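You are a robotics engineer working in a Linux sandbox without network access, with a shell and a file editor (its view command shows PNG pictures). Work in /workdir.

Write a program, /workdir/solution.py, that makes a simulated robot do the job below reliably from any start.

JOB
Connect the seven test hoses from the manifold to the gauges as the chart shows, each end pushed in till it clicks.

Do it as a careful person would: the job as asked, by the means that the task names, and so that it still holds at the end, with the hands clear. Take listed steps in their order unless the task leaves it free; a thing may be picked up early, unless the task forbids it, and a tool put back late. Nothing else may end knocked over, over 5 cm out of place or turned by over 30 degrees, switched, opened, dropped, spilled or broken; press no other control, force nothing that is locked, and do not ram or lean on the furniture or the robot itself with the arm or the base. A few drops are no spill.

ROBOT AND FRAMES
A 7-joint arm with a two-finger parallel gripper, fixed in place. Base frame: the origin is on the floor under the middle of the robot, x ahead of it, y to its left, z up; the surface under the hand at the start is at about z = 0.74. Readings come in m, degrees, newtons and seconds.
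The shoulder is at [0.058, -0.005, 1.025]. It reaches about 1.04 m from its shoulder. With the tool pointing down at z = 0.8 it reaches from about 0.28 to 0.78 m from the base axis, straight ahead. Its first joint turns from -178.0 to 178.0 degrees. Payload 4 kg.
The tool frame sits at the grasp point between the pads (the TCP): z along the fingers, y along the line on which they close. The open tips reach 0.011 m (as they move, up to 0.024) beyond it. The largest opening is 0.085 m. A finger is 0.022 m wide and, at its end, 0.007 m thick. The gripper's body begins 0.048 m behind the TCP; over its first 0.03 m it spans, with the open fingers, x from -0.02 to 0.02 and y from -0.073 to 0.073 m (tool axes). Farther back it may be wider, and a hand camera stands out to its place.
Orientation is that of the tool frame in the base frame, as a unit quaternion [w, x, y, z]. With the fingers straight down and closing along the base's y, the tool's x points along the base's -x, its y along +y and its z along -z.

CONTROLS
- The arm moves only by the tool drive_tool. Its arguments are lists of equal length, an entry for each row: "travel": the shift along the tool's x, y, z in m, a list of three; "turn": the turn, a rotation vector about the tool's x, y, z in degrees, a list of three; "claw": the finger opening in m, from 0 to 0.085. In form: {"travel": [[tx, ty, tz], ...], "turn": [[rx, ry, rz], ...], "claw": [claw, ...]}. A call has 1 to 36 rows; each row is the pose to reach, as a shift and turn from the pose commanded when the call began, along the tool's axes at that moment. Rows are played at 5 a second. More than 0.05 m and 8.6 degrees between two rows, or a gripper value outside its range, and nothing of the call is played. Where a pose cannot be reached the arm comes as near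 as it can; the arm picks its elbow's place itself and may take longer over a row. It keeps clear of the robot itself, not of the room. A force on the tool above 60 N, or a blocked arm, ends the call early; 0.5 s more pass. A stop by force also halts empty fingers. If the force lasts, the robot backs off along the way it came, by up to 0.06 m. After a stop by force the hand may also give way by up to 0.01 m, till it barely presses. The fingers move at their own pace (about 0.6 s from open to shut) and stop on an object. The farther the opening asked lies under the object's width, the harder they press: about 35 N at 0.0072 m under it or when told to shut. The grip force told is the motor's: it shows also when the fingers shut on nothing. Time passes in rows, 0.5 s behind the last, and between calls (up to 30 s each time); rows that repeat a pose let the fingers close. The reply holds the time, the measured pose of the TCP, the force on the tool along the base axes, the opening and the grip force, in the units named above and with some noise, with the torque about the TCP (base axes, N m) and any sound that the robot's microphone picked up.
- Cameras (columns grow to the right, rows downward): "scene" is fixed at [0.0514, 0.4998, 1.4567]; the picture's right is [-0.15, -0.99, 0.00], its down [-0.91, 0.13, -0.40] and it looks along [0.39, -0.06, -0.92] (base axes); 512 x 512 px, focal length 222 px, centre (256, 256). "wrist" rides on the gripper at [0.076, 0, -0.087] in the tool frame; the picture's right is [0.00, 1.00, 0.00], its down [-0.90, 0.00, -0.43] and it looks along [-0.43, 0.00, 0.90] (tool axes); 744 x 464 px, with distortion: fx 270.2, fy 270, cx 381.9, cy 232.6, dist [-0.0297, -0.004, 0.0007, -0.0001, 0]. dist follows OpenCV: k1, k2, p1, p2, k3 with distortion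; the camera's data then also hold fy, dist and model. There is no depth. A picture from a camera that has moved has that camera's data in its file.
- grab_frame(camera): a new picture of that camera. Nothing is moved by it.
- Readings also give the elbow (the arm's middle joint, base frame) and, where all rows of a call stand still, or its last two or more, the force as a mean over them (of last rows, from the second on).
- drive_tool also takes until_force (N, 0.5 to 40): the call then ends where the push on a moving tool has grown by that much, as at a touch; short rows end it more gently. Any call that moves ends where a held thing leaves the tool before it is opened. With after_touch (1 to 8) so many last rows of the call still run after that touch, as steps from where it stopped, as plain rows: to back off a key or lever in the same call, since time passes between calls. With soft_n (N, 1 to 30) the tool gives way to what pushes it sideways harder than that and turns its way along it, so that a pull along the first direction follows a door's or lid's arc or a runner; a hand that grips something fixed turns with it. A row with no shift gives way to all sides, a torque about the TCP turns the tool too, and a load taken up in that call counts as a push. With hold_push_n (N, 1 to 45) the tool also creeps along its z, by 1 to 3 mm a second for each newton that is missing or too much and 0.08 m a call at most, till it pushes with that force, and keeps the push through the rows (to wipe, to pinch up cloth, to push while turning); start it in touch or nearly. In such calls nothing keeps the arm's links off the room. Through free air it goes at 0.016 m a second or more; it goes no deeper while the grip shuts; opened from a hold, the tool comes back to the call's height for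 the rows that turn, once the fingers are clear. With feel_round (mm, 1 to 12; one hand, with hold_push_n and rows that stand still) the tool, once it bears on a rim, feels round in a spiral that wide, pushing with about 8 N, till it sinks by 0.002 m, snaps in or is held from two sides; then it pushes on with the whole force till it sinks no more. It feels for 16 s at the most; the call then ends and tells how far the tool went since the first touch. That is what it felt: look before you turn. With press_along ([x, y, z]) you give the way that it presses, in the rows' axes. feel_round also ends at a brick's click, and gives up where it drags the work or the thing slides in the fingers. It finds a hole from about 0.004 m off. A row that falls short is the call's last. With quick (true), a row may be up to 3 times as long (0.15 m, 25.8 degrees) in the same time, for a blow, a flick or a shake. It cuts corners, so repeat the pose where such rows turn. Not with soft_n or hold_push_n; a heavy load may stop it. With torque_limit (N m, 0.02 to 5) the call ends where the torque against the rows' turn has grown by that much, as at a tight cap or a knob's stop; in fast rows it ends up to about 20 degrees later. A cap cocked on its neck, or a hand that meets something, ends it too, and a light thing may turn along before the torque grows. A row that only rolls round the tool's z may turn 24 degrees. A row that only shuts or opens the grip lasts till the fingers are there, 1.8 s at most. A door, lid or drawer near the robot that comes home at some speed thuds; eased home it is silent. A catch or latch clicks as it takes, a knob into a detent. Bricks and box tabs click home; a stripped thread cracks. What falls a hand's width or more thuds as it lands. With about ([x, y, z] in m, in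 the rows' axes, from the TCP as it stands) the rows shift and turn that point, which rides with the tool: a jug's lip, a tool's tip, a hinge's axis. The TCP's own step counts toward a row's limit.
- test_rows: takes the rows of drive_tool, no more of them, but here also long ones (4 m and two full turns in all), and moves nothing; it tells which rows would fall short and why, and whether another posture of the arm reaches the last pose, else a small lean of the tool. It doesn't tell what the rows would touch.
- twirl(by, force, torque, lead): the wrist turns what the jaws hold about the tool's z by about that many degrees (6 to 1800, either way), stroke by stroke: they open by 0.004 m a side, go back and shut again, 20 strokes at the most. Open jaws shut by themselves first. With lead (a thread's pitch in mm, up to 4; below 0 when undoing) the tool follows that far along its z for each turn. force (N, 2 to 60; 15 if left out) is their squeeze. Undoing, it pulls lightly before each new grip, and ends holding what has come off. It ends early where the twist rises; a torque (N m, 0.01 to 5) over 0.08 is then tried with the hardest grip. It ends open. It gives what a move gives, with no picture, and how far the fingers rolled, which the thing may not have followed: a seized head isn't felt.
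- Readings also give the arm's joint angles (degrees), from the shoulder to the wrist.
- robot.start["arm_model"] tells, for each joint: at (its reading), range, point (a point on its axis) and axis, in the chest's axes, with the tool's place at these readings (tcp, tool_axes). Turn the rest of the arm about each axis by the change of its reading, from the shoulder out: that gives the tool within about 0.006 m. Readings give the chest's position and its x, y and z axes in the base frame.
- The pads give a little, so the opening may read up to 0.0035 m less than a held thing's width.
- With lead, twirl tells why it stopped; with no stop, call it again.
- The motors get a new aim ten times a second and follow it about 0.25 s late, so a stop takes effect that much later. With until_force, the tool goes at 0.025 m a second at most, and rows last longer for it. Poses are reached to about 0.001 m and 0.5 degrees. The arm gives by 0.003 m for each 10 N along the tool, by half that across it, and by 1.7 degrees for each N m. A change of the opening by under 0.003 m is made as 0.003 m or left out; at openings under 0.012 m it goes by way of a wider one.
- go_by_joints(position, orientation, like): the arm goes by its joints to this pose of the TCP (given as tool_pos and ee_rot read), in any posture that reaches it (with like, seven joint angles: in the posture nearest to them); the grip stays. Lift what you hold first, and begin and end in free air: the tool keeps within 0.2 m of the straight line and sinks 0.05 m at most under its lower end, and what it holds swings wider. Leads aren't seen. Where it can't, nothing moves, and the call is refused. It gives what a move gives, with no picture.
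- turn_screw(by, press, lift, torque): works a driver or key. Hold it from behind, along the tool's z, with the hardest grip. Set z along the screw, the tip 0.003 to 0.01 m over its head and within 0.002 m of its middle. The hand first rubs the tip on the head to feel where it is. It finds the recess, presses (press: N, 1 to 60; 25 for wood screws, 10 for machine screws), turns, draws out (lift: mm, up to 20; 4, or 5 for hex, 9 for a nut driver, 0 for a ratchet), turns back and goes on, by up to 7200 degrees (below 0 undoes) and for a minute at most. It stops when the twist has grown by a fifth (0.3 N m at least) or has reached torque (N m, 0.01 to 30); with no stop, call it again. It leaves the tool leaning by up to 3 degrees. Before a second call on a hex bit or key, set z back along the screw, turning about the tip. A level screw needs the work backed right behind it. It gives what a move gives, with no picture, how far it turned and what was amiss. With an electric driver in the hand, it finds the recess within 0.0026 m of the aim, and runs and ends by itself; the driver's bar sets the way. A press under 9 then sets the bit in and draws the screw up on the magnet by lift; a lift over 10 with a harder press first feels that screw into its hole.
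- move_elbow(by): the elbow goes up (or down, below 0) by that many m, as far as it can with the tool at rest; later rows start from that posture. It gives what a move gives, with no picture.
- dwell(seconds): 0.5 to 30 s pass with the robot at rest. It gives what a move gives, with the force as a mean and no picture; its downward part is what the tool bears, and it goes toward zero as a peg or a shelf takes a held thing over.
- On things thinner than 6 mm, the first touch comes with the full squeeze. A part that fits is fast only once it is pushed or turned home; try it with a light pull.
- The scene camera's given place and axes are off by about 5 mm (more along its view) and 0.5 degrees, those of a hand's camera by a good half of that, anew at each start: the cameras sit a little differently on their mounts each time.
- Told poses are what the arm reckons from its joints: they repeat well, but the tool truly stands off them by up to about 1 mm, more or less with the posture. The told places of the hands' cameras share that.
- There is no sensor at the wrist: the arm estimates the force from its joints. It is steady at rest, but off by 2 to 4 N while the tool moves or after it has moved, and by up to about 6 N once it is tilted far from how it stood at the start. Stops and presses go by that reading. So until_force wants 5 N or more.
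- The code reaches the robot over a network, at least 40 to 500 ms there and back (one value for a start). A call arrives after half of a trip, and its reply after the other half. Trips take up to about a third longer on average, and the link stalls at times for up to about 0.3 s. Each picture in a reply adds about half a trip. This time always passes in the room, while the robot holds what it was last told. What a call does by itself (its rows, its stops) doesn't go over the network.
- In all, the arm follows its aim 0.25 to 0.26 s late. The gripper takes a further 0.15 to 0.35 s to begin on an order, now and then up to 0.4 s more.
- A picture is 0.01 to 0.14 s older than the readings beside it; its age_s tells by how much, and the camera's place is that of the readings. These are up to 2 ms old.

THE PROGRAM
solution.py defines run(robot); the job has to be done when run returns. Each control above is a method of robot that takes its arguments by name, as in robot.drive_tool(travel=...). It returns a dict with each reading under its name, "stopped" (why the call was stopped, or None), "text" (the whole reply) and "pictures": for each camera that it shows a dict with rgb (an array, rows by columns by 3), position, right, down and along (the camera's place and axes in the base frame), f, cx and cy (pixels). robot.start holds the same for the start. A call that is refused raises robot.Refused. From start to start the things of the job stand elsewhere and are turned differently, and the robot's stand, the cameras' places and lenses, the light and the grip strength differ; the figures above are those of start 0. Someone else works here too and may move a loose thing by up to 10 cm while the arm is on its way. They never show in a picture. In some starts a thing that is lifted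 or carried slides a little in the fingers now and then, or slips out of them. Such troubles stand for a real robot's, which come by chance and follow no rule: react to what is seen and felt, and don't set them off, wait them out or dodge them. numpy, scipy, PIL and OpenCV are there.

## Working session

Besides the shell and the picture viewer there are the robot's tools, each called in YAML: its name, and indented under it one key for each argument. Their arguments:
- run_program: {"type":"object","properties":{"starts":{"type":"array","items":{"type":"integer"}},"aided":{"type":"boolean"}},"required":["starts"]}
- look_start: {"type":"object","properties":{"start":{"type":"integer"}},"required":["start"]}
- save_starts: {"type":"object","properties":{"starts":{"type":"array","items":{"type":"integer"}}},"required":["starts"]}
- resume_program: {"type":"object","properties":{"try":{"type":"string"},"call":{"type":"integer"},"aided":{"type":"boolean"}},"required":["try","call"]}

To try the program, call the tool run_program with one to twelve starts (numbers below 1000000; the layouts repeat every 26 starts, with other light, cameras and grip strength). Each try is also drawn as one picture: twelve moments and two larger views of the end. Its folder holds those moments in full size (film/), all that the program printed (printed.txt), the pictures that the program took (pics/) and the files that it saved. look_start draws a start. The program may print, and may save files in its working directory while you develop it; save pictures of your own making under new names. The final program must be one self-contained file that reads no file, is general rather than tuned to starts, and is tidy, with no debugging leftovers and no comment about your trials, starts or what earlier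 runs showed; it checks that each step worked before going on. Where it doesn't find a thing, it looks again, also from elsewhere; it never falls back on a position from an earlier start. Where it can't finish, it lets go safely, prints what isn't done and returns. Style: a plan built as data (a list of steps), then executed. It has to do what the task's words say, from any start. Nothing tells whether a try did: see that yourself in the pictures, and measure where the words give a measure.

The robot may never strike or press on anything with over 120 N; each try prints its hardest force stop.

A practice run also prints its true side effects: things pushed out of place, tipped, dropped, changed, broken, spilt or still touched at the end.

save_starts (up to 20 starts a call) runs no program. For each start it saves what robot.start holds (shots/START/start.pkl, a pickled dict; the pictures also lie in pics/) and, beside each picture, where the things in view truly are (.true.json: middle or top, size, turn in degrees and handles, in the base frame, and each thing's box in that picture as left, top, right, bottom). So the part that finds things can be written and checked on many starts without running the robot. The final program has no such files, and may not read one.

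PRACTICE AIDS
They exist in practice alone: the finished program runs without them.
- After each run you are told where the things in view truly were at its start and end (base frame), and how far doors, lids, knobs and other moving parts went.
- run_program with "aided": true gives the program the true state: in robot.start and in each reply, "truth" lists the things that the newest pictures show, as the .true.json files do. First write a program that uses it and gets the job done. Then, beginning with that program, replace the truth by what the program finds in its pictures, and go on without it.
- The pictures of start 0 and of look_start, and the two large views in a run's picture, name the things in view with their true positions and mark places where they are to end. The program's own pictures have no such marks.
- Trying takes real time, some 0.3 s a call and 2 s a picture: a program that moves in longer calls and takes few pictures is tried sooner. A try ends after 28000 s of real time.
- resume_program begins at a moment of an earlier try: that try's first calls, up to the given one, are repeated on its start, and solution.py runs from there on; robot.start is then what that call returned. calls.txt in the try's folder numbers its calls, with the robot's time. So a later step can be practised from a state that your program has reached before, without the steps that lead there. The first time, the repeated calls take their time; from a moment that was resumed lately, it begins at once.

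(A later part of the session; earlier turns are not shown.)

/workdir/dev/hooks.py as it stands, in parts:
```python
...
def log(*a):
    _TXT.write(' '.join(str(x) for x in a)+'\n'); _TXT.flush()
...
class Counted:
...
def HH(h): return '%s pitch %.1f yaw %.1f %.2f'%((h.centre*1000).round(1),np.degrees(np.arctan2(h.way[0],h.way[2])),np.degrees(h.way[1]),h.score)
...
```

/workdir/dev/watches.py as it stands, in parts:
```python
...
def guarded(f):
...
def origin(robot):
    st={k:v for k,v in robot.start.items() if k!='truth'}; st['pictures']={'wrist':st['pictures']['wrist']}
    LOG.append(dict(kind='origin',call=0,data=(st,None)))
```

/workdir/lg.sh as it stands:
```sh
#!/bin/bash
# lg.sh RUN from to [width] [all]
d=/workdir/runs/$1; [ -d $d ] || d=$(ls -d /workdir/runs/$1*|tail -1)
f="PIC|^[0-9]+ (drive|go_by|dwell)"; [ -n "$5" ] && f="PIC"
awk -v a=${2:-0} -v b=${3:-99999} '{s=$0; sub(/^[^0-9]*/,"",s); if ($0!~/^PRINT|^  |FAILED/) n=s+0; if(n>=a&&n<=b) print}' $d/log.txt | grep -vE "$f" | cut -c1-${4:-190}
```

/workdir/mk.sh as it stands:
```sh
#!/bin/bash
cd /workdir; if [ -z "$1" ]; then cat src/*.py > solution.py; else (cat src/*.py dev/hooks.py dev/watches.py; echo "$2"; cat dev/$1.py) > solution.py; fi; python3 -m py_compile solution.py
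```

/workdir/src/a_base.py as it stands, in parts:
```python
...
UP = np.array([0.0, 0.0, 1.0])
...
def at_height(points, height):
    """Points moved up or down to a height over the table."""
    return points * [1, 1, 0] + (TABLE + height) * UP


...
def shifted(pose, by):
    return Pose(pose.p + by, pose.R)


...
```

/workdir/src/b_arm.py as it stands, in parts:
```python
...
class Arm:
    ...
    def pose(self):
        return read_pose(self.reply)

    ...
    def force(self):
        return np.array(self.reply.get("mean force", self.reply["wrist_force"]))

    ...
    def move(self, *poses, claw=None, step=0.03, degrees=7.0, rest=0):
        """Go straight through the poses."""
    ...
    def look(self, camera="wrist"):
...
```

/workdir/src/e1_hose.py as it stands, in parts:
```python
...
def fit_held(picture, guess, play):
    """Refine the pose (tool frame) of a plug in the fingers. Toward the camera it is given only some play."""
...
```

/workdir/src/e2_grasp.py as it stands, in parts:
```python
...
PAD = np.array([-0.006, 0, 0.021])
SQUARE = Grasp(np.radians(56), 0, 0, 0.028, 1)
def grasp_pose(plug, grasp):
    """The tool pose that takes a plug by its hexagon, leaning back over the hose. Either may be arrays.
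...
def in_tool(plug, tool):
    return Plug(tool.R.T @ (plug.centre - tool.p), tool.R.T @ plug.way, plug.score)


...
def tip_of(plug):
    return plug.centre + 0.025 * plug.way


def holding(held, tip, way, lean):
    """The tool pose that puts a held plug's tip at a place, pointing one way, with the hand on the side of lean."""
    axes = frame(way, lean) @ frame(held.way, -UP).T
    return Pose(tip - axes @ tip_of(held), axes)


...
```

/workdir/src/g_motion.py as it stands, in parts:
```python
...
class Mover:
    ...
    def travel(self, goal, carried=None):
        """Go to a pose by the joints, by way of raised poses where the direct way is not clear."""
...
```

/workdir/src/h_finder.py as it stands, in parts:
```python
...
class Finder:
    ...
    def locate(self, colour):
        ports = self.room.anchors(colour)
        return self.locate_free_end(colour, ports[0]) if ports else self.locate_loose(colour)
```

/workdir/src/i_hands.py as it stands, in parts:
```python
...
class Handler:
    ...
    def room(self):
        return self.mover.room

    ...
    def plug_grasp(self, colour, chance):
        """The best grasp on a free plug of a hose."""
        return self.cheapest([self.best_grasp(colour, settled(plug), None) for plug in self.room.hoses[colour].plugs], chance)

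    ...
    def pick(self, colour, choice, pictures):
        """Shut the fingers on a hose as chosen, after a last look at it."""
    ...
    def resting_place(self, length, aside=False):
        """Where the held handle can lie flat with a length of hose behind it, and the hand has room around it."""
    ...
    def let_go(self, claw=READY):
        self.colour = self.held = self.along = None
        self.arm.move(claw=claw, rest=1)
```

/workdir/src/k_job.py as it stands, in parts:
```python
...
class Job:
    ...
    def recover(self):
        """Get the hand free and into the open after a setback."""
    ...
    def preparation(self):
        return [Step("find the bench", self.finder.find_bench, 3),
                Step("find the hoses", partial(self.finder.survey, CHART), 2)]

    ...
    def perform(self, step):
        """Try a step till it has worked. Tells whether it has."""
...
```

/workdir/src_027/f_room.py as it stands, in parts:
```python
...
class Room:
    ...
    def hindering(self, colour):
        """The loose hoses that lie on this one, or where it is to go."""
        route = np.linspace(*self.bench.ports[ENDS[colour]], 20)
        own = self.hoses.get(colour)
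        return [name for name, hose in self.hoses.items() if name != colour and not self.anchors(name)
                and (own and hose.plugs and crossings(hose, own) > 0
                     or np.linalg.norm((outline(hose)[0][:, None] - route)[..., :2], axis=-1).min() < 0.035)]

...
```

```bash
cd /workdir && ./lg.sh 030_start5 84 200 200 1 | cut -c1-175
```

```text
< 84 free_ends 1.1s 0.58 sn0.50 (345.2 68.9 311.6) az-4 el72 s0.30 || 0.97 sn0.44 (275.3 58.9 7.9) az57 el-0 s0.71 || 0.00 sn0.48 
< 84 locate 1.6s black 2 pics r1.59 (275.3 58.9 7.9) az57 el-0 s0.71 
< 84 plug_grasp 0.1s cost 0.4 (275.3 58.9 7.5) az57 el0 s0.71 tilt 45 roll 0 depth 0.0 claw 28 flip 1
85 go_by 184.6 0 q [43, 28, 21, 131, -3, -21, -12] (269.6 50.5 146.8) F [0.5, 1.8, -0.9] o 0.0295 0.1   
86 go_by 186.0 0 q [40, 38, 18, 132, -3, -33, -15] (269.0 50.3 86.0) F [-1.1, 1.5, 4.7] o 0.0295 0.1   
88 drive 187.6 2 q [39, 45, 17, 132, -3, -39, -16] (270.6 49.7 52.1) F [-0.4, 2.4, 1.1] o 0.0295 0.1   
89 drive 189.6 7 q [38, 49, 16, 132, -4, -43, -17] (270.8 49.8 27.7) F [-0.2, 1.7, 3.1] o 0.0295 0.1   
90 drive 191.1 2 q [38, 49, 16, 132, -4, -43, -17] (270.9 49.8 28.2) F [0.34, 1.95, 3.8] o 0.0175 29.0   
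< 90 pick 0.3s o 0.0175 curl 1.0 [-7.  -1.2 21.5] pitch 45.1 yaw 0.2 0.73 
< 90 resting_place 0.4s (275.6 59.0 7.5) az56 el0 s1.00
91 drive 193.1 2 q [38, 49, 15, 132, -4, -44, -17] (270.4 49.9 27.7) F [-0.25, 1.49, 2.97] o 0.0184 4.3   
92 drive 195.3 8 q [42, 60, 16, 137, -10, -69, -21] (269.4 47.4 25.0) F [0.7, 1.7, 6.2] o 0.018 3.2   
93 drive 196.8 2 q [41, 60, 16, 137, -10, -69, -21] (269.1 47.4 24.7) F [0.76, 3.12, 6.83] o 0.0175 27.2   
94 drive 197.9 2 q [42, 52, 17, 139, -9, -63, -19] (268.4 46.7 63.1) F [-1.6, 1.7, 1.4] o 0.0175 27.2   
< 94 square 0.4s o 0.0175 [-6.9 -1.  20.6] pitch 33.9 yaw -0.1 1.00 
< 94 approach 0.1s RETURN lean 170
> 94 carry (247 58 160) (191 0 260) (135 -20 295) (106 84 275) (90 130 200)
95 go_by 201.6 0 q [25, 29, 2, 136, 0, -41, 31] (251.0 76.4 176.9) F [-0.8, 2.0, -0.7] o 0.0175 27.2   
96 go_by_joints REFUSED it found no way there; nothing moved
< 96 carry SETBACK the arm found no way to a pose
PRINT plug in both ends of the black hose: the arm found no way to a pose
97 drive 202.8 2 q [26, 21, 3, 134, 0, -31, 32] (250.5 75.9 216.7) F [-0.7, 3.0, 0.9] o 0.0175 27.1   
< 97 resting_place 0.4s (268.3 104.2 7.5) az73 el0 s1.00
> 97 carry (234 87 160) (184 0 260) (188 0 260) (242 104 160)
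98 go_by 204.9 0 q [34, 25, 7, 133, -2, -29, 18] (227.6 79.1 178.0) F [-0.2, 1.1, 2.5] o 0.0175 27.6   
99 go_by 206.8 0 q [24, 0, -2, 140, 5, -13, -4] (186.4 2.7 278.2) F [-1.1, 1.0, 1.3] o 0.0175 27.5   
100 go_by 208.3 0 q [23, 0, -1, 141, 14, -15, -5] (187.6 -3.7 278.1) F [0.7, 2.8, -0.6] o 0.0175 27.6   
101 go_by 210.4 0 q [10, 29, -13, 133, 3, -36, 5] (239.0 90.9 177.4) F [-2.0, 1.7, 3.1] o 0.0175 27.4   
102 go_by 212.4 0 q [7, 52, -13, 132, 4, -58, 13] (265.4 91.1 64.6) F [-0.9, -1.6, 2.8] o 0.0175 27.3   
103 drive 214.8 9 q [8, 59, -12, 130, 5, -63, 14] (265.5 91.5 25.0) F [-0.2, 0.4, 4.0] o 0.0175 27.2   
104 drive 216.3 2 q [8, 59, -12, 130, 5, -63, 14] (265.7 91.3 24.9) F [-0.09, 0.24, 3.54] o 0.03 0.0   
105 drive 217.3 2 q [7, 48, -14, 132, 4, -55, 12] (264.8 91.2 84.6) F [0.1, 1.1, 0.1] o 0.03 0.0   
106 drive 218.4 2 q [7, 48, -14, 132, 4, -55, 12] (265.0 91.6 84.4) F [-0.36, 1.48, -0.44] o 0.03 0.0   
107 drive 219.5 2 q [6, 40, -15, 132, 3, -47, 11] (265.8 90.9 130.1) F [-1.2, -0.3, -0.2] o 0.03 0.1   
< 107 recover 0.6s 
108 go_by 224.3 0 q [-2, 24, -4, 115, -41, 29, 71] (285.5 -17.8 148.9) F [-1.3, -0.6, 0.7] o 0.03 0.1   
110 go_by 227.8 0 q [28, 40, 0, 70, 5, 74, 47] (234.9 79.4 185.9) F [-0.7, 2.1, -1.4] o 0.03 0.2   
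< 111 free_ends 1.2s 0.59 sn0.49 (306.8 11.2 304.5) az-7 el80 s0.29 || 1.01 sn0.52 (246.1 81.5 12.3) az68 el-13 s0.72 || 0.00 sn0.41 
< 111 locate 1.8s black 2 pics r1.75 (246.1 81.5 12.3) az68 el-13 s0.72 
< 111 plug_grasp 0.1s cost 0.5 (246.1 81.5 12.3) az68 el-13 s0.72 tilt 20 roll 0 depth 0.0 claw 28 flip 1
112 go_by 233.1 0 q [24, 40, 0, 89, 0, 43, -1] (247.9 84.9 93.5) F [-0.5, 2.0, 3.0] o 0.03 0.1   
114 drive 234.8 2 q [24, 46, 0, 86, 0, 45, -2] (248.0 84.6 57.5) F [-1.2, -0.7, 1.0] o 0.0268 0.1   
115 drive 236.9 7 q [24, 48, 0, 86, 0, 42, -2] (248.4 85.6 32.6) F [-0.6, 1.4, 1.0] o 0.0268 0.0   
116 drive 238.3 2 q [24, 48, 0, 86, 0, 42, -2] (248.4 85.6 32.6) F [-0.67, 1.44, 1.06] o 0.0173 29.1   
< 116 pick 0.4s o 0.0173 curl 0.7 [-5.9  0.  21.2] pitch 69.9 yaw -0.0 0.69 
< 116 resting_place 0.4s (265.9 80.9 7.5) az6 el0 s1.00
117 drive 239.8 2 q [24, 45, 0, 85, 0, 46, -2] (248.1 85.1 67.6) F [-0.7, 1.2, -0.9] o 0.0173 28.7   
118 go_by 245.2 0 q [34, 44, 3, 92, 27, 39, -92] (263.9 80.9 59.3) F [-2.0, 1.0, 1.8] o 0.0173 29.0   
119 drive 247.4 8 q [35, 48, 4, 93, 28, 35, -94] (263.8 81.1 29.9) F [-0.6, 2.3, 2.1] o 0.0173 28.3   
120 drive 249.0 2 q [35, 48, 4, 93, 28, 34, -94] (264.5 80.5 28.7) F [-1.12, 2.65, 2.17] o 0.0149 22.1   
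!121 drive 250.3 14 q [46, 49, 14, 96, 33, 31, -104] (262.1 79.8 28.1) F [-2.6, 2.7, 0.4] o 0.0156 0.8 stopped in row 4: the held thing left the tool; the commanded pose is no
< 121 square SETBACK the hand was stopped or fell short
PRINT plug in both ends of the black hose: the hand was stopped or fell short
122 drive 251.8 2 q [46, 49, 14, 96, 33, 31, -104] (261.4 80.0 28.1) F [-2.22, 1.99, 0.48] o 0.0295 0.1   
123 drive 253.2 4 q [44, 38, 11, 93, 30, 44, -96] (261.7 79.6 130.9) F [0.2, 1.5, -1.8] o 0.0295 0.0   
< 123 recover 0.0s 
124 go_by 263.2 0 q [-1, 22, -1, 120, -49, 30, 82] (267.4 -41.7 150.2) F [-0.4, 1.1, 1.2] o 0.0295 0.0   
126 go_by 267.5 0 q [31, 33, 0, 72, 11, 78, 31] (230.6 59.5 246.8) F [-2.4, 0.6, -0.6] o 0.0295 0.0   
127 go_by 268.8 0 q [31, 36, 0, 78, 11, 68, 29] (230.0 58.8 186.6) F [-0.7, 2.5, 2.0] o 0.0295 0.0   
< 128 free_ends 1.4s 0.42 sn0.43 (267.8 111.3 23.7) az59 el35 s0.20 || 1.00 sn0.41 (261.1 80.1 12.2) az58 el-16 s0.71 || 0.00 sn0.44 
< 128 locate 1.9s black 2 pics r1.53 (261.1 80.1 12.2) az58 el-16 s0.71 
< 128 plug_grasp 0.1s cost 0.5 (261.1 80.1 12.2) az58 el-16 s0.71 tilt 20 roll 0 depth 0.0 claw 28 flip 1
< 128 hose_grasp 1.0s cost 0.0 (217.8 -10.4 30.5) az72 el-8 s0.00 tilt 0 roll 0 depth 14.0 claw 45 flip 1 along 0.258
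129 go_by 274.1 0 q [23, 38, 0, 93, 0, 55, 2] (219.4 -4.0 95.9) F [-0.8, 0.3, 2.3] o 0.0295 0.0   
131 drive 275.6 2 q [23, 42, 0, 94, 0, 51, 3] (220.3 -4.4 61.6) F [-0.3, 2.5, -0.5] o 0.0444 0.0   
132 drive 277.6 7 q [23, 45, 0, 95, 0, 47, 3] (220.4 -4.3 34.5) F [-0.7, 0.8, 2.4] o 0.0444 0.2   
133 drive 279.5 2 q [23, 45, 0, 95, 0, 47, 3] (220.5 -4.2 34.8) F [-0.75, 0.87, 2.28] o 0.0032 29.3   
< 133 pick 0.0s o 0.0032 curl -0.6 [-6.  -0.6  4.9] pitch 90.1 yaw 0.3 0.00 
< 133 combing_line 0.2s (282.5 103.2 25.9)(343.9 146.2 25.9)
134 drive 281.3 2 q [23, 45, 0, 95, 0, 47, 3] (220.5 -4.2 34.8) F [-0.74, 0.9, 2.25] o 0.004 4.3   
> 134 carry (218 -10 200) (277 100 200)
135 go_by 283.9 0 q [22, 24, 0, 95, -1, 59, -30] (223.0 -8.8 204.7) F [-1.2, 1.0, -0.1] o 0.004 3.8   
136 go_by 285.3 0 q [18, 29, -1, 88, -3, 49, -22] (271.0 75.9 205.1) F [-1.2, 2.4, 0.9] o 0.004 3.7   
137 go_by 287.0 0 q [21, 49, 0, 74, 0, 56, -31] (282.4 103.7 75.7) F [-1.4, 0.6, 1.1] o 0.004 4.3   
138 drive 289.9 11 q [21, 53, 0, 76, 0, 50, -31] (282.4 103.2 24.2) F [-2.1, 1.7, 4.8] o 0.004 4.0   
139 drive 291.1 3 q [21, 53, 0, 76, 0, 50, -31] (282.2 103.0 24.4) F [-1.42, 2.01, 3.4] o 0.0084 0.0   
140 drive 294.8 8 q [18, 61, 0, 57, 0, 60, -27] (344.0 145.7 24.2) F [-2.8, 1.1, 0.6] o 0.0084 0.7   
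141 drive 296.4 2 q [18, 61, 0, 57, 0, 60, -27] (344.1 145.9 24.1) F [-3.2, 1.07, 0.75] o 0.0304 0.1   
142 drive 297.7 3 q [18, 55, 0, 54, 0, 70, -27] (343.3 146.3 104.5) F [0.5, 1.9, -0.5] o 0.0304 0.1   
143 go_by 304.1 0 q [-6, 35, -3, 99, -44, 42, 79] (348.2 29.7 147.7) F [-1.2, 1.1, 1.2] o 0.0304 0.0   
145 go_by 307.9 0 q [24, 53, 0, 45, 6, 92, 36] (296.0 109.2 191.7) F [-2.1, 3.0, -0.8] o 0.0304 0.0   
< 146 free_ends 1.3s 1.04 sn0.56 (367.2 164.8 8.1) az50 el2 s0.70 || 1.06 sn0.57 (367.1 165.1 7.9) az51 el1 s0.69 || 0.00 sn0.42 
< 146 locate 1.9s black 2 pics r1.83 (367.1 165.1 7.9) az51 el1 s0.69 
< 146 plug_grasp 0.1s cost 0.6 (367.1 165.1 7.5) az51 el0 s0.69 tilt 10 roll 0 depth 0.0 claw 28 flip 1
147 go_by 313.3 0 q [17, 53, 0, 62, 2, 54, -13] (368.4 166.6 89.4) F [-1.5, 2.9, 0.4] o 0.0304 0.1   
149 drive 315.4 2 q [18, 56, 0, 63, 2, 50, -13] (369.6 166.3 54.2) F [-2.1, 2.3, 0.6] o 0.0271 0.1   
150 drive 317.4 7 q [18, 58, 0, 64, 2, 47, -13] (370.0 166.7 29.1) F [-0.9, 0.8, 1.0] o 0.0271 0.1   
151 drive 318.9 2 q [18, 58, 0, 64, 2, 47, -13] (370.5 167.3 32.2) F [-0.99, 0.41, 2.8] o 0.0156 28.8   
< 151 pick 0.4s o 0.0156 curl -1.0 [-6.2 -0.6 20.8] pitch 80.0 yaw -0.2 0.66 
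< 151 resting_place 0.4s (294.4 123.2 7.5) az65 el0 s1.00
152 drive 320.4 2 q [18, 55, 0, 63, 2, 51, -13] (369.7 166.7 64.2) F [-0.3, 1.3, -3.1] o 0.0156 28.8   
153 go_by 322.3 0 q [21, 47, 0, 82, 0, 40, -1] (296.2 125.1 59.1) F [0.4, 2.8, -0.5] o 0.0156 29.4   
154 drive 324.6 8 q [21, 50, 0, 83, 0, 36, -1] (295.9 125.4 32.3) F [-1.7, 0.0, 0.0] o 0.0156 28.8 stopped in row 8: the force on the tool changed by as much as was asked; the
155 drive 326.2 2 q [21, 50, 0, 83, 0, 36, -1] (295.7 125.4 32.2) F [-1.42, 0.17, -0.56] o 0.0144 0.0   
156 drive 329.6 14 q [23, 57, 2, 126, 0, -60, -2] (288.5 110.2 23.9) F [-0.8, 2.3, 3.7] o 0.0149 0.8   
!157 drive 331.7 2 q [23, 57, 1, 126, -1, -60, -2] (288.4 110.6 22.9) F [-0.1, 1.77, 4.98] o 0.0 23.6 stopped in row 2: the held thing left the tool; the commanded pose is now
< 157 square SETBACK the hand was stopped or fell short
PRINT plug in both ends of the black hose: the hand was stopped or fell short
158 drive 333.1 2 q [23, 57, 1, 126, -1, -60, -2] (288.3 110.7 23.1) F [0.26, 0.86, 2.68] o 0.03 0.1   
159 drive 334.7 4 q [23, 39, 1, 128, -1, -43, -1] (288.3 109.9 129.9) F [-0.6, 0.8, 1.5] o 0.03 0.1   
< 159 recover 0.0s 
160 go_by 340.2 0 q [-4, 30, -2, 105, -38, 47, 72] (286.0 -17.1 154.8) F [-1.9, -0.4, -0.2] o 0.03 0.0   
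162 go_by 343.3 0 q [23, 42, 0, 66, -1, 81, 46] (230.2 62.0 187.1) F [-2.4, 1.5, -2.6] o 0.03 0.2   
< 163 free_ends 1.2s 0.61 sn0.46 (323.1 18.5 284.6) az9 el71 s0.32 || 1.07 sn0.48 (278.8 84.4 9.8) az60 el-9 s0.77 || 0.00 sn0.43 
< 163 locate 1.7s black 2 pics r1.73 (278.8 84.4 9.8) az60 el-9 s0.77 
< 163 plug_grasp 0.1s cost 0.6 (278.8 84.4 9.8) az60 el-9 s0.77 tilt 10 roll 0 depth 0.0 claw 28 flip 1
164 go_by 348.6 0 q [21, 45, 0, 79, 0, 54, -6] (281.0 88.9 91.1) F [-1.7, 2.1, 0.7] o 0.03 0.1   
166 drive 350.6 2 q [21, 48, 0, 80, 0, 49, -6] (282.4 89.0 55.7) F [-2.8, 1.7, 0.0] o 0.0268 0.1   
167 drive 352.7 7 q [21, 50, 0, 81, 0, 46, -6] (282.9 89.4 30.4) F [-2.0, 2.3, 1.6] o 0.0268 0.0   
168 drive 354.1 2 q [21, 50, 0, 81, 0, 46, -6] (282.9 89.5 31.0) F [-1.71, 2.34, 1.78] o 0.0161 29.2   
< 168 pick 0.3s o 0.0161 curl -0.5 [-6.9 -0.8 20.5] pitch 80.0 yaw -0.1 0.75 
< 168 resting_place 0.4s (295.9 74.6 7.5) az75 el0 s1.00
169 drive 355.7 2 q [21, 47, 0, 80, 0, 50, -6] (282.6 89.4 65.6) F [-0.9, 0.7, -0.2] o 0.0161 28.5   
170 go_by 357.6 0 q [17, 43, 0, 92, -2, 34, 13] (297.4 77.4 58.7) F [-1.5, 4.3, 0.3] o 0.0161 28.4   
171 drive 360.1 8 q [17, 46, 0, 92, -2, 31, 13] (297.7 77.5 32.5) F [-2.0, 1.6, 1.9] o 0.0161 29.0 stopped in row 8: the force on the tool changed by as much as was asked; the
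172 drive 361.8 2 q [17, 46, 0, 92, -2, 31, 13] (297.9 77.5 32.8) F [-1.7, 1.81, 1.24] o 0.0156 2.3   
173 drive 365.6 14 q [-5, 60, -19, 132, 12, -62, 22] (293.2 62.4 29.1) F [-0.9, 2.1, 11.7] o 0.0168 4.1   
174 drive 367.1 2 q [-5, 60, -19, 132, 11, -62, 22] (293.3 62.6 29.2) F [-0.15, 2.84, 11.44] o 0.0163 25.7   
!175 drive 368.2 2 q [-5, 53, -20, 134, 10, -57, 20] (292.1 60.2 62.9) F [-0.9, 1.1, 2.4] o 0.0 20.9 stopped in row 2: the held thing left the tool; the commanded pose is now 
< 175 square SETBACK the hand was stopped or fell short
PRINT plug in both ends of the black hose: the hand was stopped or fell short
176 drive 369.7 2 q [-5, 54, -20, 134, 10, -57, 20] (292.3 59.9 62.8) F [-1.32, 1.62, 0.73] o 0.03 0.1   
177 drive 370.9 3 q [-7, 41, -23, 134, 9, -45, 16] (292.0 59.6 129.7) F [-0.5, 2.9, 0.4] o 0.03 0.0   
< 177 recover 0.0s 
178 go_by 376.1 0 q [-6, 23, -2, 115, -36, 39, 83] (286.0 -72.2 151.9) F [-0.7, 0.7, -0.4] o 0.03 0.0   
180 go_by 380.1 0 q [25, 40, 0, 69, 6, 81, 27] (247.2 39.6 192.3) F [-2.0, 1.9, -1.2] o 0.03 0.1   
< 181 free_ends 0.9s 1.06 sn0.52 (287.1 75.0 8.6) az52 el-7 s0.72 || 1.02 sn0.49 (286.8 75.1 9.1) az52 el-7 s0.72 || 0.00 sn0.44 
< 181 locate 1.4s black 2 pics r1.75 (287.1 75.0 8.6) az52 el-7 s0.72 
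< 181 plug_grasp 0.1s cost 0.8 (287.1 75.0 8.6) az52 el-7 s0.72 tilt 0 roll 0 depth 0.0 claw 28 flip 1
182 go_by 384.4 0 q [19, 51, 1, 67, -2, 68, -10] (292.8 81.7 89.1) F [-1.4, 1.8, 2.0] o 0.03 0.1   
184 drive 386.4 2 q [19, 54, 1, 67, -3, 66, -11] (293.4 81.4 53.1) F [-2.7, 1.6, 2.1] o 0.0268 0.1   
185 drive 388.5 7 q [19, 57, 1, 68, -3, 63, -10] (293.3 81.3 27.5) F [-1.7, 0.4, 2.5] o 0.0268 0.1   
186 drive 390.0 2 q [19, 57, 1, 68, -3, 63, -10] (293.3 81.5 27.9) F [-1.62, 0.37, 2.64] o 0.0173 28.7   
< 186 pick 0.3s o 0.0173 curl -0.2 [-6.2 -0.3 19.7] pitch 89.9 yaw -0.1 0.72 
< 186 resting_place 0.3s (287.3 74.5 7.5) az6 el0 s1.00
187 drive 391.4 2 q [19, 54, 1, 67, -3, 67, -11] (293.0 80.9 63.6) F [-2.0, 0.9, -1.4] o 0.0173 28.2   
188 go_by 394.5 0 q [19, 48, 0, 81, 0, 50, -58] (293.0 75.2 57.3) F [-0.5, 1.8, 0.4] o 0.0173 29.2   
189 drive 397.2 8 q [19, 50, 0, 81, 0, 47, -58] (293.6 74.9 27.5) F [-0.7, 1.4, 3.7] o 0.0173 28.3 stopped in row 8: the force on the tool changed by as much as was asked; the
190 drive 398.8 2 q [19, 50, 0, 81, 0, 47, -58] (293.6 74.9 27.4) F [-0.47, 1.46, 3.31] o 0.0163 1.6   
191 drive 402.2 14 q [80, 73, 52, 99, 14, 24, -109] (273.3 73.3 22.6) F [-1.0, 4.5, 2.5] o 0.0161 0.5   
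192 drive 403.7 2 q [80, 73, 52, 99, 14, 24, -110] (273.2 73.2 22.6) F [-0.81, 4.46, 3.67] o 0.0149 27.9   
193 drive 404.8 2 q [81, 68, 53, 101, 16, 26, -107] (273.5 73.1 62.2) F [-1.2, 3.1, -0.3] o 0.0149 27.8   
< 193 square 0.3s o 0.0149 [-4.6  0.1 20.2] pitch 34.0 yaw -0.2 1.00 
< 193 approach 0.1s RETURN lean 170
> 193 carry (257 74 160) (196 0 260) (135 -20 295) (106 84 275) (90 130 200)
194 go_by 408.8 0 q [44, 34, 2, 96, 44, 50, -56] (248.1 78.5 178.3) F [-0.6, 2.7, -0.5] o 0.0149 27.6   
195 go_by 412.2 0 q [54, 24, 0, 97, 43, 74, -6] (180.2 0.6 274.2) F [0.2, 3.9, -1.4] o 0.0149 27.9   
196 go_by 413.7 0 q [67, 18, -1, 104, 49, 77, 0] (117.7 -20.0 306.1) F [-0.2, 3.3, -1.8] o 0.0149 27.9   
197 go_by 415.6 0 q [68, 40, -1, 79, 53, 89, 21] (87.4 89.9 282.3) F [-0.7, 2.1, 0.5] o 0.0149 27.9   
198 go_by 418.3 0 q [57, 44, -1, 64, 31, 84, 57] (75.6 128.7 215.1) F [-1.7, 1.1, 0.8] o 0.0149 28.1   
199 go_by 419.5 0 q [59, 52, 0, 66, 31, 78, 54] (75.0 132.7 131.2) F [-1.1, 3.4, 1.4] o 0.0149 27.6   
200 drive 421.2 5 q [59, 55, 0, 67, 31, 74, 52] (74.9 132.5 93.1) F [-1.58, 2.69, 0.73] o 0.0149 28.2   
```

```bash
cd /workdir && ls dev/ && cat dev/x6.py | head -60; cat src/e1_hose.py | sed -n '/^def fit_plug/,$p'
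```

```text
common.py
e1_old.txt
fake.py
full.py
hooks.py
lab.py
resume17.py
rod.py
survey1.py
t.py
t_cal.py
t_cross.py
t_held.py
t_held2.py
t_hole.py
t_hose.py
t_land.py
t_land2.py
t_lean.py
t_lean2.py
t_peck.py
t_pitch.py
t_pk.py
t_ports.py
t_push.py
t_replay.py
t_rod.py
t_sq.py
t_stats.py
t_survey.py
v_black.py
v_hand.py
v_held.py
v_over.py
v_pics.py
v_top.py
watches.py
x1.py
x2.py
x3.py
x4.py
x5.py
x6.py
def run(robot):
    def go():
        j,s=revive(robot,'027_start0',87,'plugging_grasp')
        a,h,b=j.arm,j.hand,j.room.bench
        def gp(plug,tilt,d,sf):
            t=np.radians(tilt); side,n=across(plug.way)
            R=frame(np.sin(t)*plug.way-np.cos(t)*n,np.cos(t)*plug.way+np.sin(t)*n)
            corner=plug.centre+sf*plug.way-d*n
            return Pose(corner-R@[-0.011,0,FINGERTIP],R)
        def truth():
            T=[t for t in a.robot.truth if t['name']=='red hose plug']
            t=min(T,key=lambda t:np.linalg.norm(t['centre']-a.pose.p))
            return np.array(t['centre']),t['tilt']
        def show(tag,pic=False):
            if pic: p=a.look()
            c,tl=truth(); P=a.pose; ht=np.degrees(np.arccos(-P.R[2,2]))
            corner=P.p+P.R@[-0.011,0,FINGERTIP]
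            log('SHOW',tag,'hand tilt %.1f'%ht,'corner',LL(corner),'plug',LL(c),'tilt',tl,'in tool',(P.R.T@(c-P.p)*1000).round(1),'pitch %.1f'%(tl-ht),'o',a.opening,'g',a.reply['grip_force'],'F',a.force)
            if pic:
                pt=np.radians(tl-ht); g=Plug(P.R.T@(c-P.p),np.array([np.sin(pt),0,np.cos(pt)]),1)
                h.held=g; fit_held([p],g,HEXAGON)
        def mv(*p,**k):
            try: a.move(*p,**k)
            except Setback as e: log('SETBACK',e,a.reply['stopped'])
        def pivot(flat,t0,d,sf,light):
            xf=d/np.sin(np.radians(max(t0,12))); F=sf+xf*np.cos(np.radians(t0))
            if light: mv(claw=a.opening-light,rest=1); show('light')
            for t in np.linspace(t0,56,4)[1:]:
                dd=min(max(xf*np.sin(np.radians(t)),d)+0.0003,0.0068)
                mv(gp(flat,t,dd,F-xf*np.cos(np.radians(t))),degrees=4,rest=1); show('pivot')
            mv(claw=0,rest=1); show('shut',True)
            mv(shifted(a.aim,0.02*UP),rest=1); show('lifted',True)
        plug=min(j.room.hoses['red'].plugs,key=lambda p:b.local(p.centre)[1]); h.colour='red'
        flat=Plug(plug.centre*[1,1,0]+(TABLE+0.0075)*UP,unit(plug.way*[1,1,0]),1)
        pose=gp(flat,20,0.0035,-0.005)
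        j.mover.travel(shifted(pose,0.06*UP)); a.look()
        mv(shifted(pose,0.02*UP),claw=0.026); a.lower(0.02,8,0.004); show('down',True)
        mv(claw=0,rest=1); show('picked'); mv(shifted(a.aim,0.05*UP)); show('up',True)
        mv(shifted(pose,0.004*UP)); a.lower(0.0045,6,0.001); show('laid',True)
        pivot(flat,20,0.0035,-0.005,0.002)
        for t0,d,sf,light in ((20,0.0035,-0.005,0),(0,0.0025,-0.004,0.002),(35,0.0045,-0.004,0.001),(20,0.0035,-0.005,0.001)):
            mv(shifted(a.aim,-0.02*UP)); mv(claw=0.022,rest=2); show('cage',True)
            c,tl=truth(); w=flat.way
            mv(gp(flat,t0,d,sf),degrees=6,rest=1); show('cage back',True)
            c,tl=truth(); e=np.radians(tl-90)
            now=Plug(c,np.cos(e)*w+np.sin(e)*UP,1)
            mv(gp(now,t0,d,sf),rest=1); mv(claw=0,rest=1); show('regrip t0=%d light %g'%(t0,light))
            if a.opening<0.01: break
            mv(shifted(a.aim,0.01*UP)); mv(shifted(gp(flat,t0,d,sf),0.004*UP)); a.lower(0.0045,6,0.001); show('laid')
            pivot(flat,t0,d,sf,light)
    guarded(go)
def fit_plug(pictures, colour, guess, spread=1.0, count=160):
    """Refine the pose of a loose plug."""
    def score(changes):
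        centres, ways = varied(guess, changes)
        lowest = centres[:, 2] + np.minimum(0.013 * ways[:, 2] - 0.006, 0.025 * ways[:, 2] - 0.002)
        return plug_match(pictures, colour, centres, ways, changes[:, 5]) - 30 * np.maximum(TABLE - lowest, 0)

    change, best = climb(score, np.r_[spread * np.array([0.003, 0.0015, 0.0015, 0.14, 0.14]), 0.5], 9, count)
    return Plug(*varied(guess, change), best)


def fit_held(picture, guess, play):
    """Refine the pose (tool frame) of a plug in the fingers. Toward the camera it is given only some play."""
    spread = np.array([0.003, 0.0005, 0.001 * play, 0.07, 0.1 * play, 0.25])
    vary = partial(varied, guess._replace(centre=guess.centre * [1, 0, 1]), upward=np.array([1.0, 0, 0]))

    def score(changes):
        centres, ways, _ = in_base(Plug(*vary(changes), 0), picture.tool)
        match = plug_cues(picture, None, centres, ways, changes[:, 5], HELD_CUES, picture.tool.R[:, 0])[0]
        return match - 0.004 * np.square(changes / spread).sum(1)

    change, best = climb(score, spread, 14, 1200)
    return Plug(*vary(change), best)


def best_plugs(pictures, colour, centres, ways, count):
    """The best few distinct plugs among many guesses, each refined."""
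    score = plug_match(pictures, colour, centres, ways, 0.0)
    plugs = []
    while len(plugs) < count and score.max() > 0:
        k = score.argmax()
        plugs.append(fit_plug(pictures, colour, Plug(centres[k], ways[k], 0)))
        score[(np.linalg.norm(centres - centres[k], axis=1) < 0.012) & (ways @ ways[k] > 0.7)] = 0
    return sorted(plugs, key=lambda plug: -plug.score)


def follow_hose(pictures, colour, plug, ceiling):
    """The hose that leaves a known plug, with the plug at its other end."""
    points, seen = trace_hose(pictures, colour, plug.centre - 0.025 * plug.way, -plug.way, ceiling)
    random = np.random.default_rng(0)
    ends = random.integers(len(points) - 9, len(points), 900)
    ways = unit(unit(points[ends] - points[ends - 2]) + random.normal(0, 0.2, (900, 3)))
    centres = points[ends] + ways * random.uniform(0.022, 0.04, (900, 1)) + random.normal(0, 0.001, (900, 3))
    return Hose(points, seen, [plug] + best_plugs(pictures, colour, centres, ways, 2)[:1])


def rating(hose):
    """How sure a found hose is: about 3 for a true one."""
    return 2 * hose.seen.mean() + sum(plug.score for plug in hose.plugs) if hose else 0.0


def find_plugs(pictures, colour, bench):
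    """The likeliest plugs of this colour that lie anywhere on the bench."""
    grid = lattice(bench.world([0, 0.05, 0]), bench.ex, bench.ey, 0.6, 0.33, 0.0025).reshape(-1, 3)
    grid[:, 2] = bench.surface(grid)
    grid = np.vstack([grid + height * UP for height in (0.005, 0.012, 0.02)])
    tint, seen = np.zeros((2, len(grid)))
    for picture in pictures:
        uv = picture.project(grid)
        tint, seen = tint + sample(picture.tint(colour) * picture.clear, uv), seen + picture.shows(uv)
    grid = grid[(tint > 0.35 * (0.5 + seen)) & (seen > 1)]
    ways = heading(np.radians(np.arange(0, 360, 15.0)))
    points, ways = np.repeat(grid, len(ways), 0), np.tile(ways, (len(grid), 1))
    ways = unit(ways - over(points[:, 2] - bench.surface(points), 0.007)[:, None] / 0.04 * UP)
    for back in (0, 0.007, 0.014):
        if len(points):
            keep = hose_match(pictures, colour, points - back * ways, ways) > 0.25
            points, ways = points[keep], ways[keep]
    plugs = best_plugs(pictures, colour, points + 0.028 * ways + 0.001 * UP, ways, 5) if len(points) else []
    return [plug for plug in plugs if plug.score > 0.42]


def find_hose(pictures, colour, bench, ceiling=0.012):
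    """A loose hose of this colour anywhere on the bench, or None."""
    hoses = [follow_hose(pictures, colour, plug, ceiling) for plug in find_plugs(pictures, colour, bench)[:3]]
    return max(hoses, key=rating, default=None)
```

```bash
cd /workdir && cat > dev/x7.py <<'EOF'
def run(robot):
    origin(robot)
    def go():
        global PLUG_GRASPS
        j=Job(Counted(robot)); a,h=j.arm,j.hand
        for st in j.preparation(): j.perform(st)
        rnd=np.random.default_rng(int(a.pose.p[0]*1e6)%1000)
        def show(tag):
            P=a.pose; T=[t for t in (a.robot.truth or []) if t['name']==f'{h.colour} hose plug' and np.linalg.norm(t['centre']-P.p)<0.05]
            s=''
            if T:
                t=min(T,key=lambda t:np.linalg.norm(t['centre']-P.p-P.R@PAD)); q=P.R.T@(t['centre']-P.p)*1000
                s='(%.0f,%.0f,%.0f|%s)'%(*q,t['tilt'])
            return '%s o%.1f g%.0f F%.0f %s'%(tag,a.opening*1000,a.reply['grip_force'],a.force[2],s)
        cols=[c for c in j.room.hoses if c!='black' and not j.room.hindering(c)]
        deltas=list(rnd.permutation([0.0032,0.0045,None,0.0025,0.0032,None]))
        base=PLUG_GRASPS
        for n,delta in enumerate(deltas):
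            if a.robot.time>400: break
            c=cols[n%len(cols)]; t0=[0,20,35,10][rnd.integers(4)]
            PLUG_GRASPS=base._replace(tilt=np.radians([t0]),roll=base.roll[:5])
            try:
                P=j.finder.locate(c); ch=h.plug_grasp(c,0)
                if not np.isfinite(ch.cost): continue
                h.pick(c,ch,P); out=[show('pick')]
                plug=h.resting_place(0.06); flat=holding(h.held,tip_of(plug),plug.way,UP)
                a.move(shifted(a.aim,0.03*UP))
                if np.linalg.norm(flat.p-a.aim.p)>0.22: h.let_go(); continue
                j.mover.travel(shifted(flat,0.03*UP),c); a.move(shifted(flat,0.005*UP),rest=1); out.append(show('air'))
                if delta: a.move(claw=a.opening-delta,rest=2); out.append(show('med'))
                plug=plug._replace(centre=at_height(plug.centre,np.interp(a.opening,[0.0148,0.0173],[0.0087,0.0075])))
                tilts=np.linspace(np.arctan2(h.held.way[2],h.held.way[0]),SQUARE.tilt,7)
                a.move(grasp_pose(plug,SQUARE._replace(tilt=tilts[0],depth=0.0)),step=0.003)
                a.move(*(grasp_pose(plug,SQUARE._replace(tilt=t,depth=d)) for t,d in zip(tilts,np.linspace(0.0005,0.001,7))),degrees=5,rest=2); out.append(show('piv'))
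                a.move(grasp_pose(plug,SQUARE._replace(depth=0.0022)),rest=2); out.append(show('p2'))
                a.move(grasp_pose(plug,SQUARE._replace(depth=0.0035)),rest=2); out.append(show('p3'))
                h.held=in_tool(plug,a.pose)
                a.move(shifted(a.aim,0.02*UP)); a.move(claw=0,rest=2); out.append(show('shut'))
                pic=a.look(); f=fit_held(pic,h.held,1.5); out.append('fit '+HH(f)+' guess '+HH(h.held))
                log('EXP',c[:3],'t0',t0,'d',delta,' | '.join(out))
                a.move(shifted(a.aim,-0.016*UP)); h.let_go(); a.move(shifted(a.aim,0.06*UP))
            except Setback as e:
                log('EXP',c[:3],'t0',t0,'d',delta,'SETBACK',e); j.recover()
    guarded(go)
EOF
./mk.sh x7
```

```text
(no output)
```

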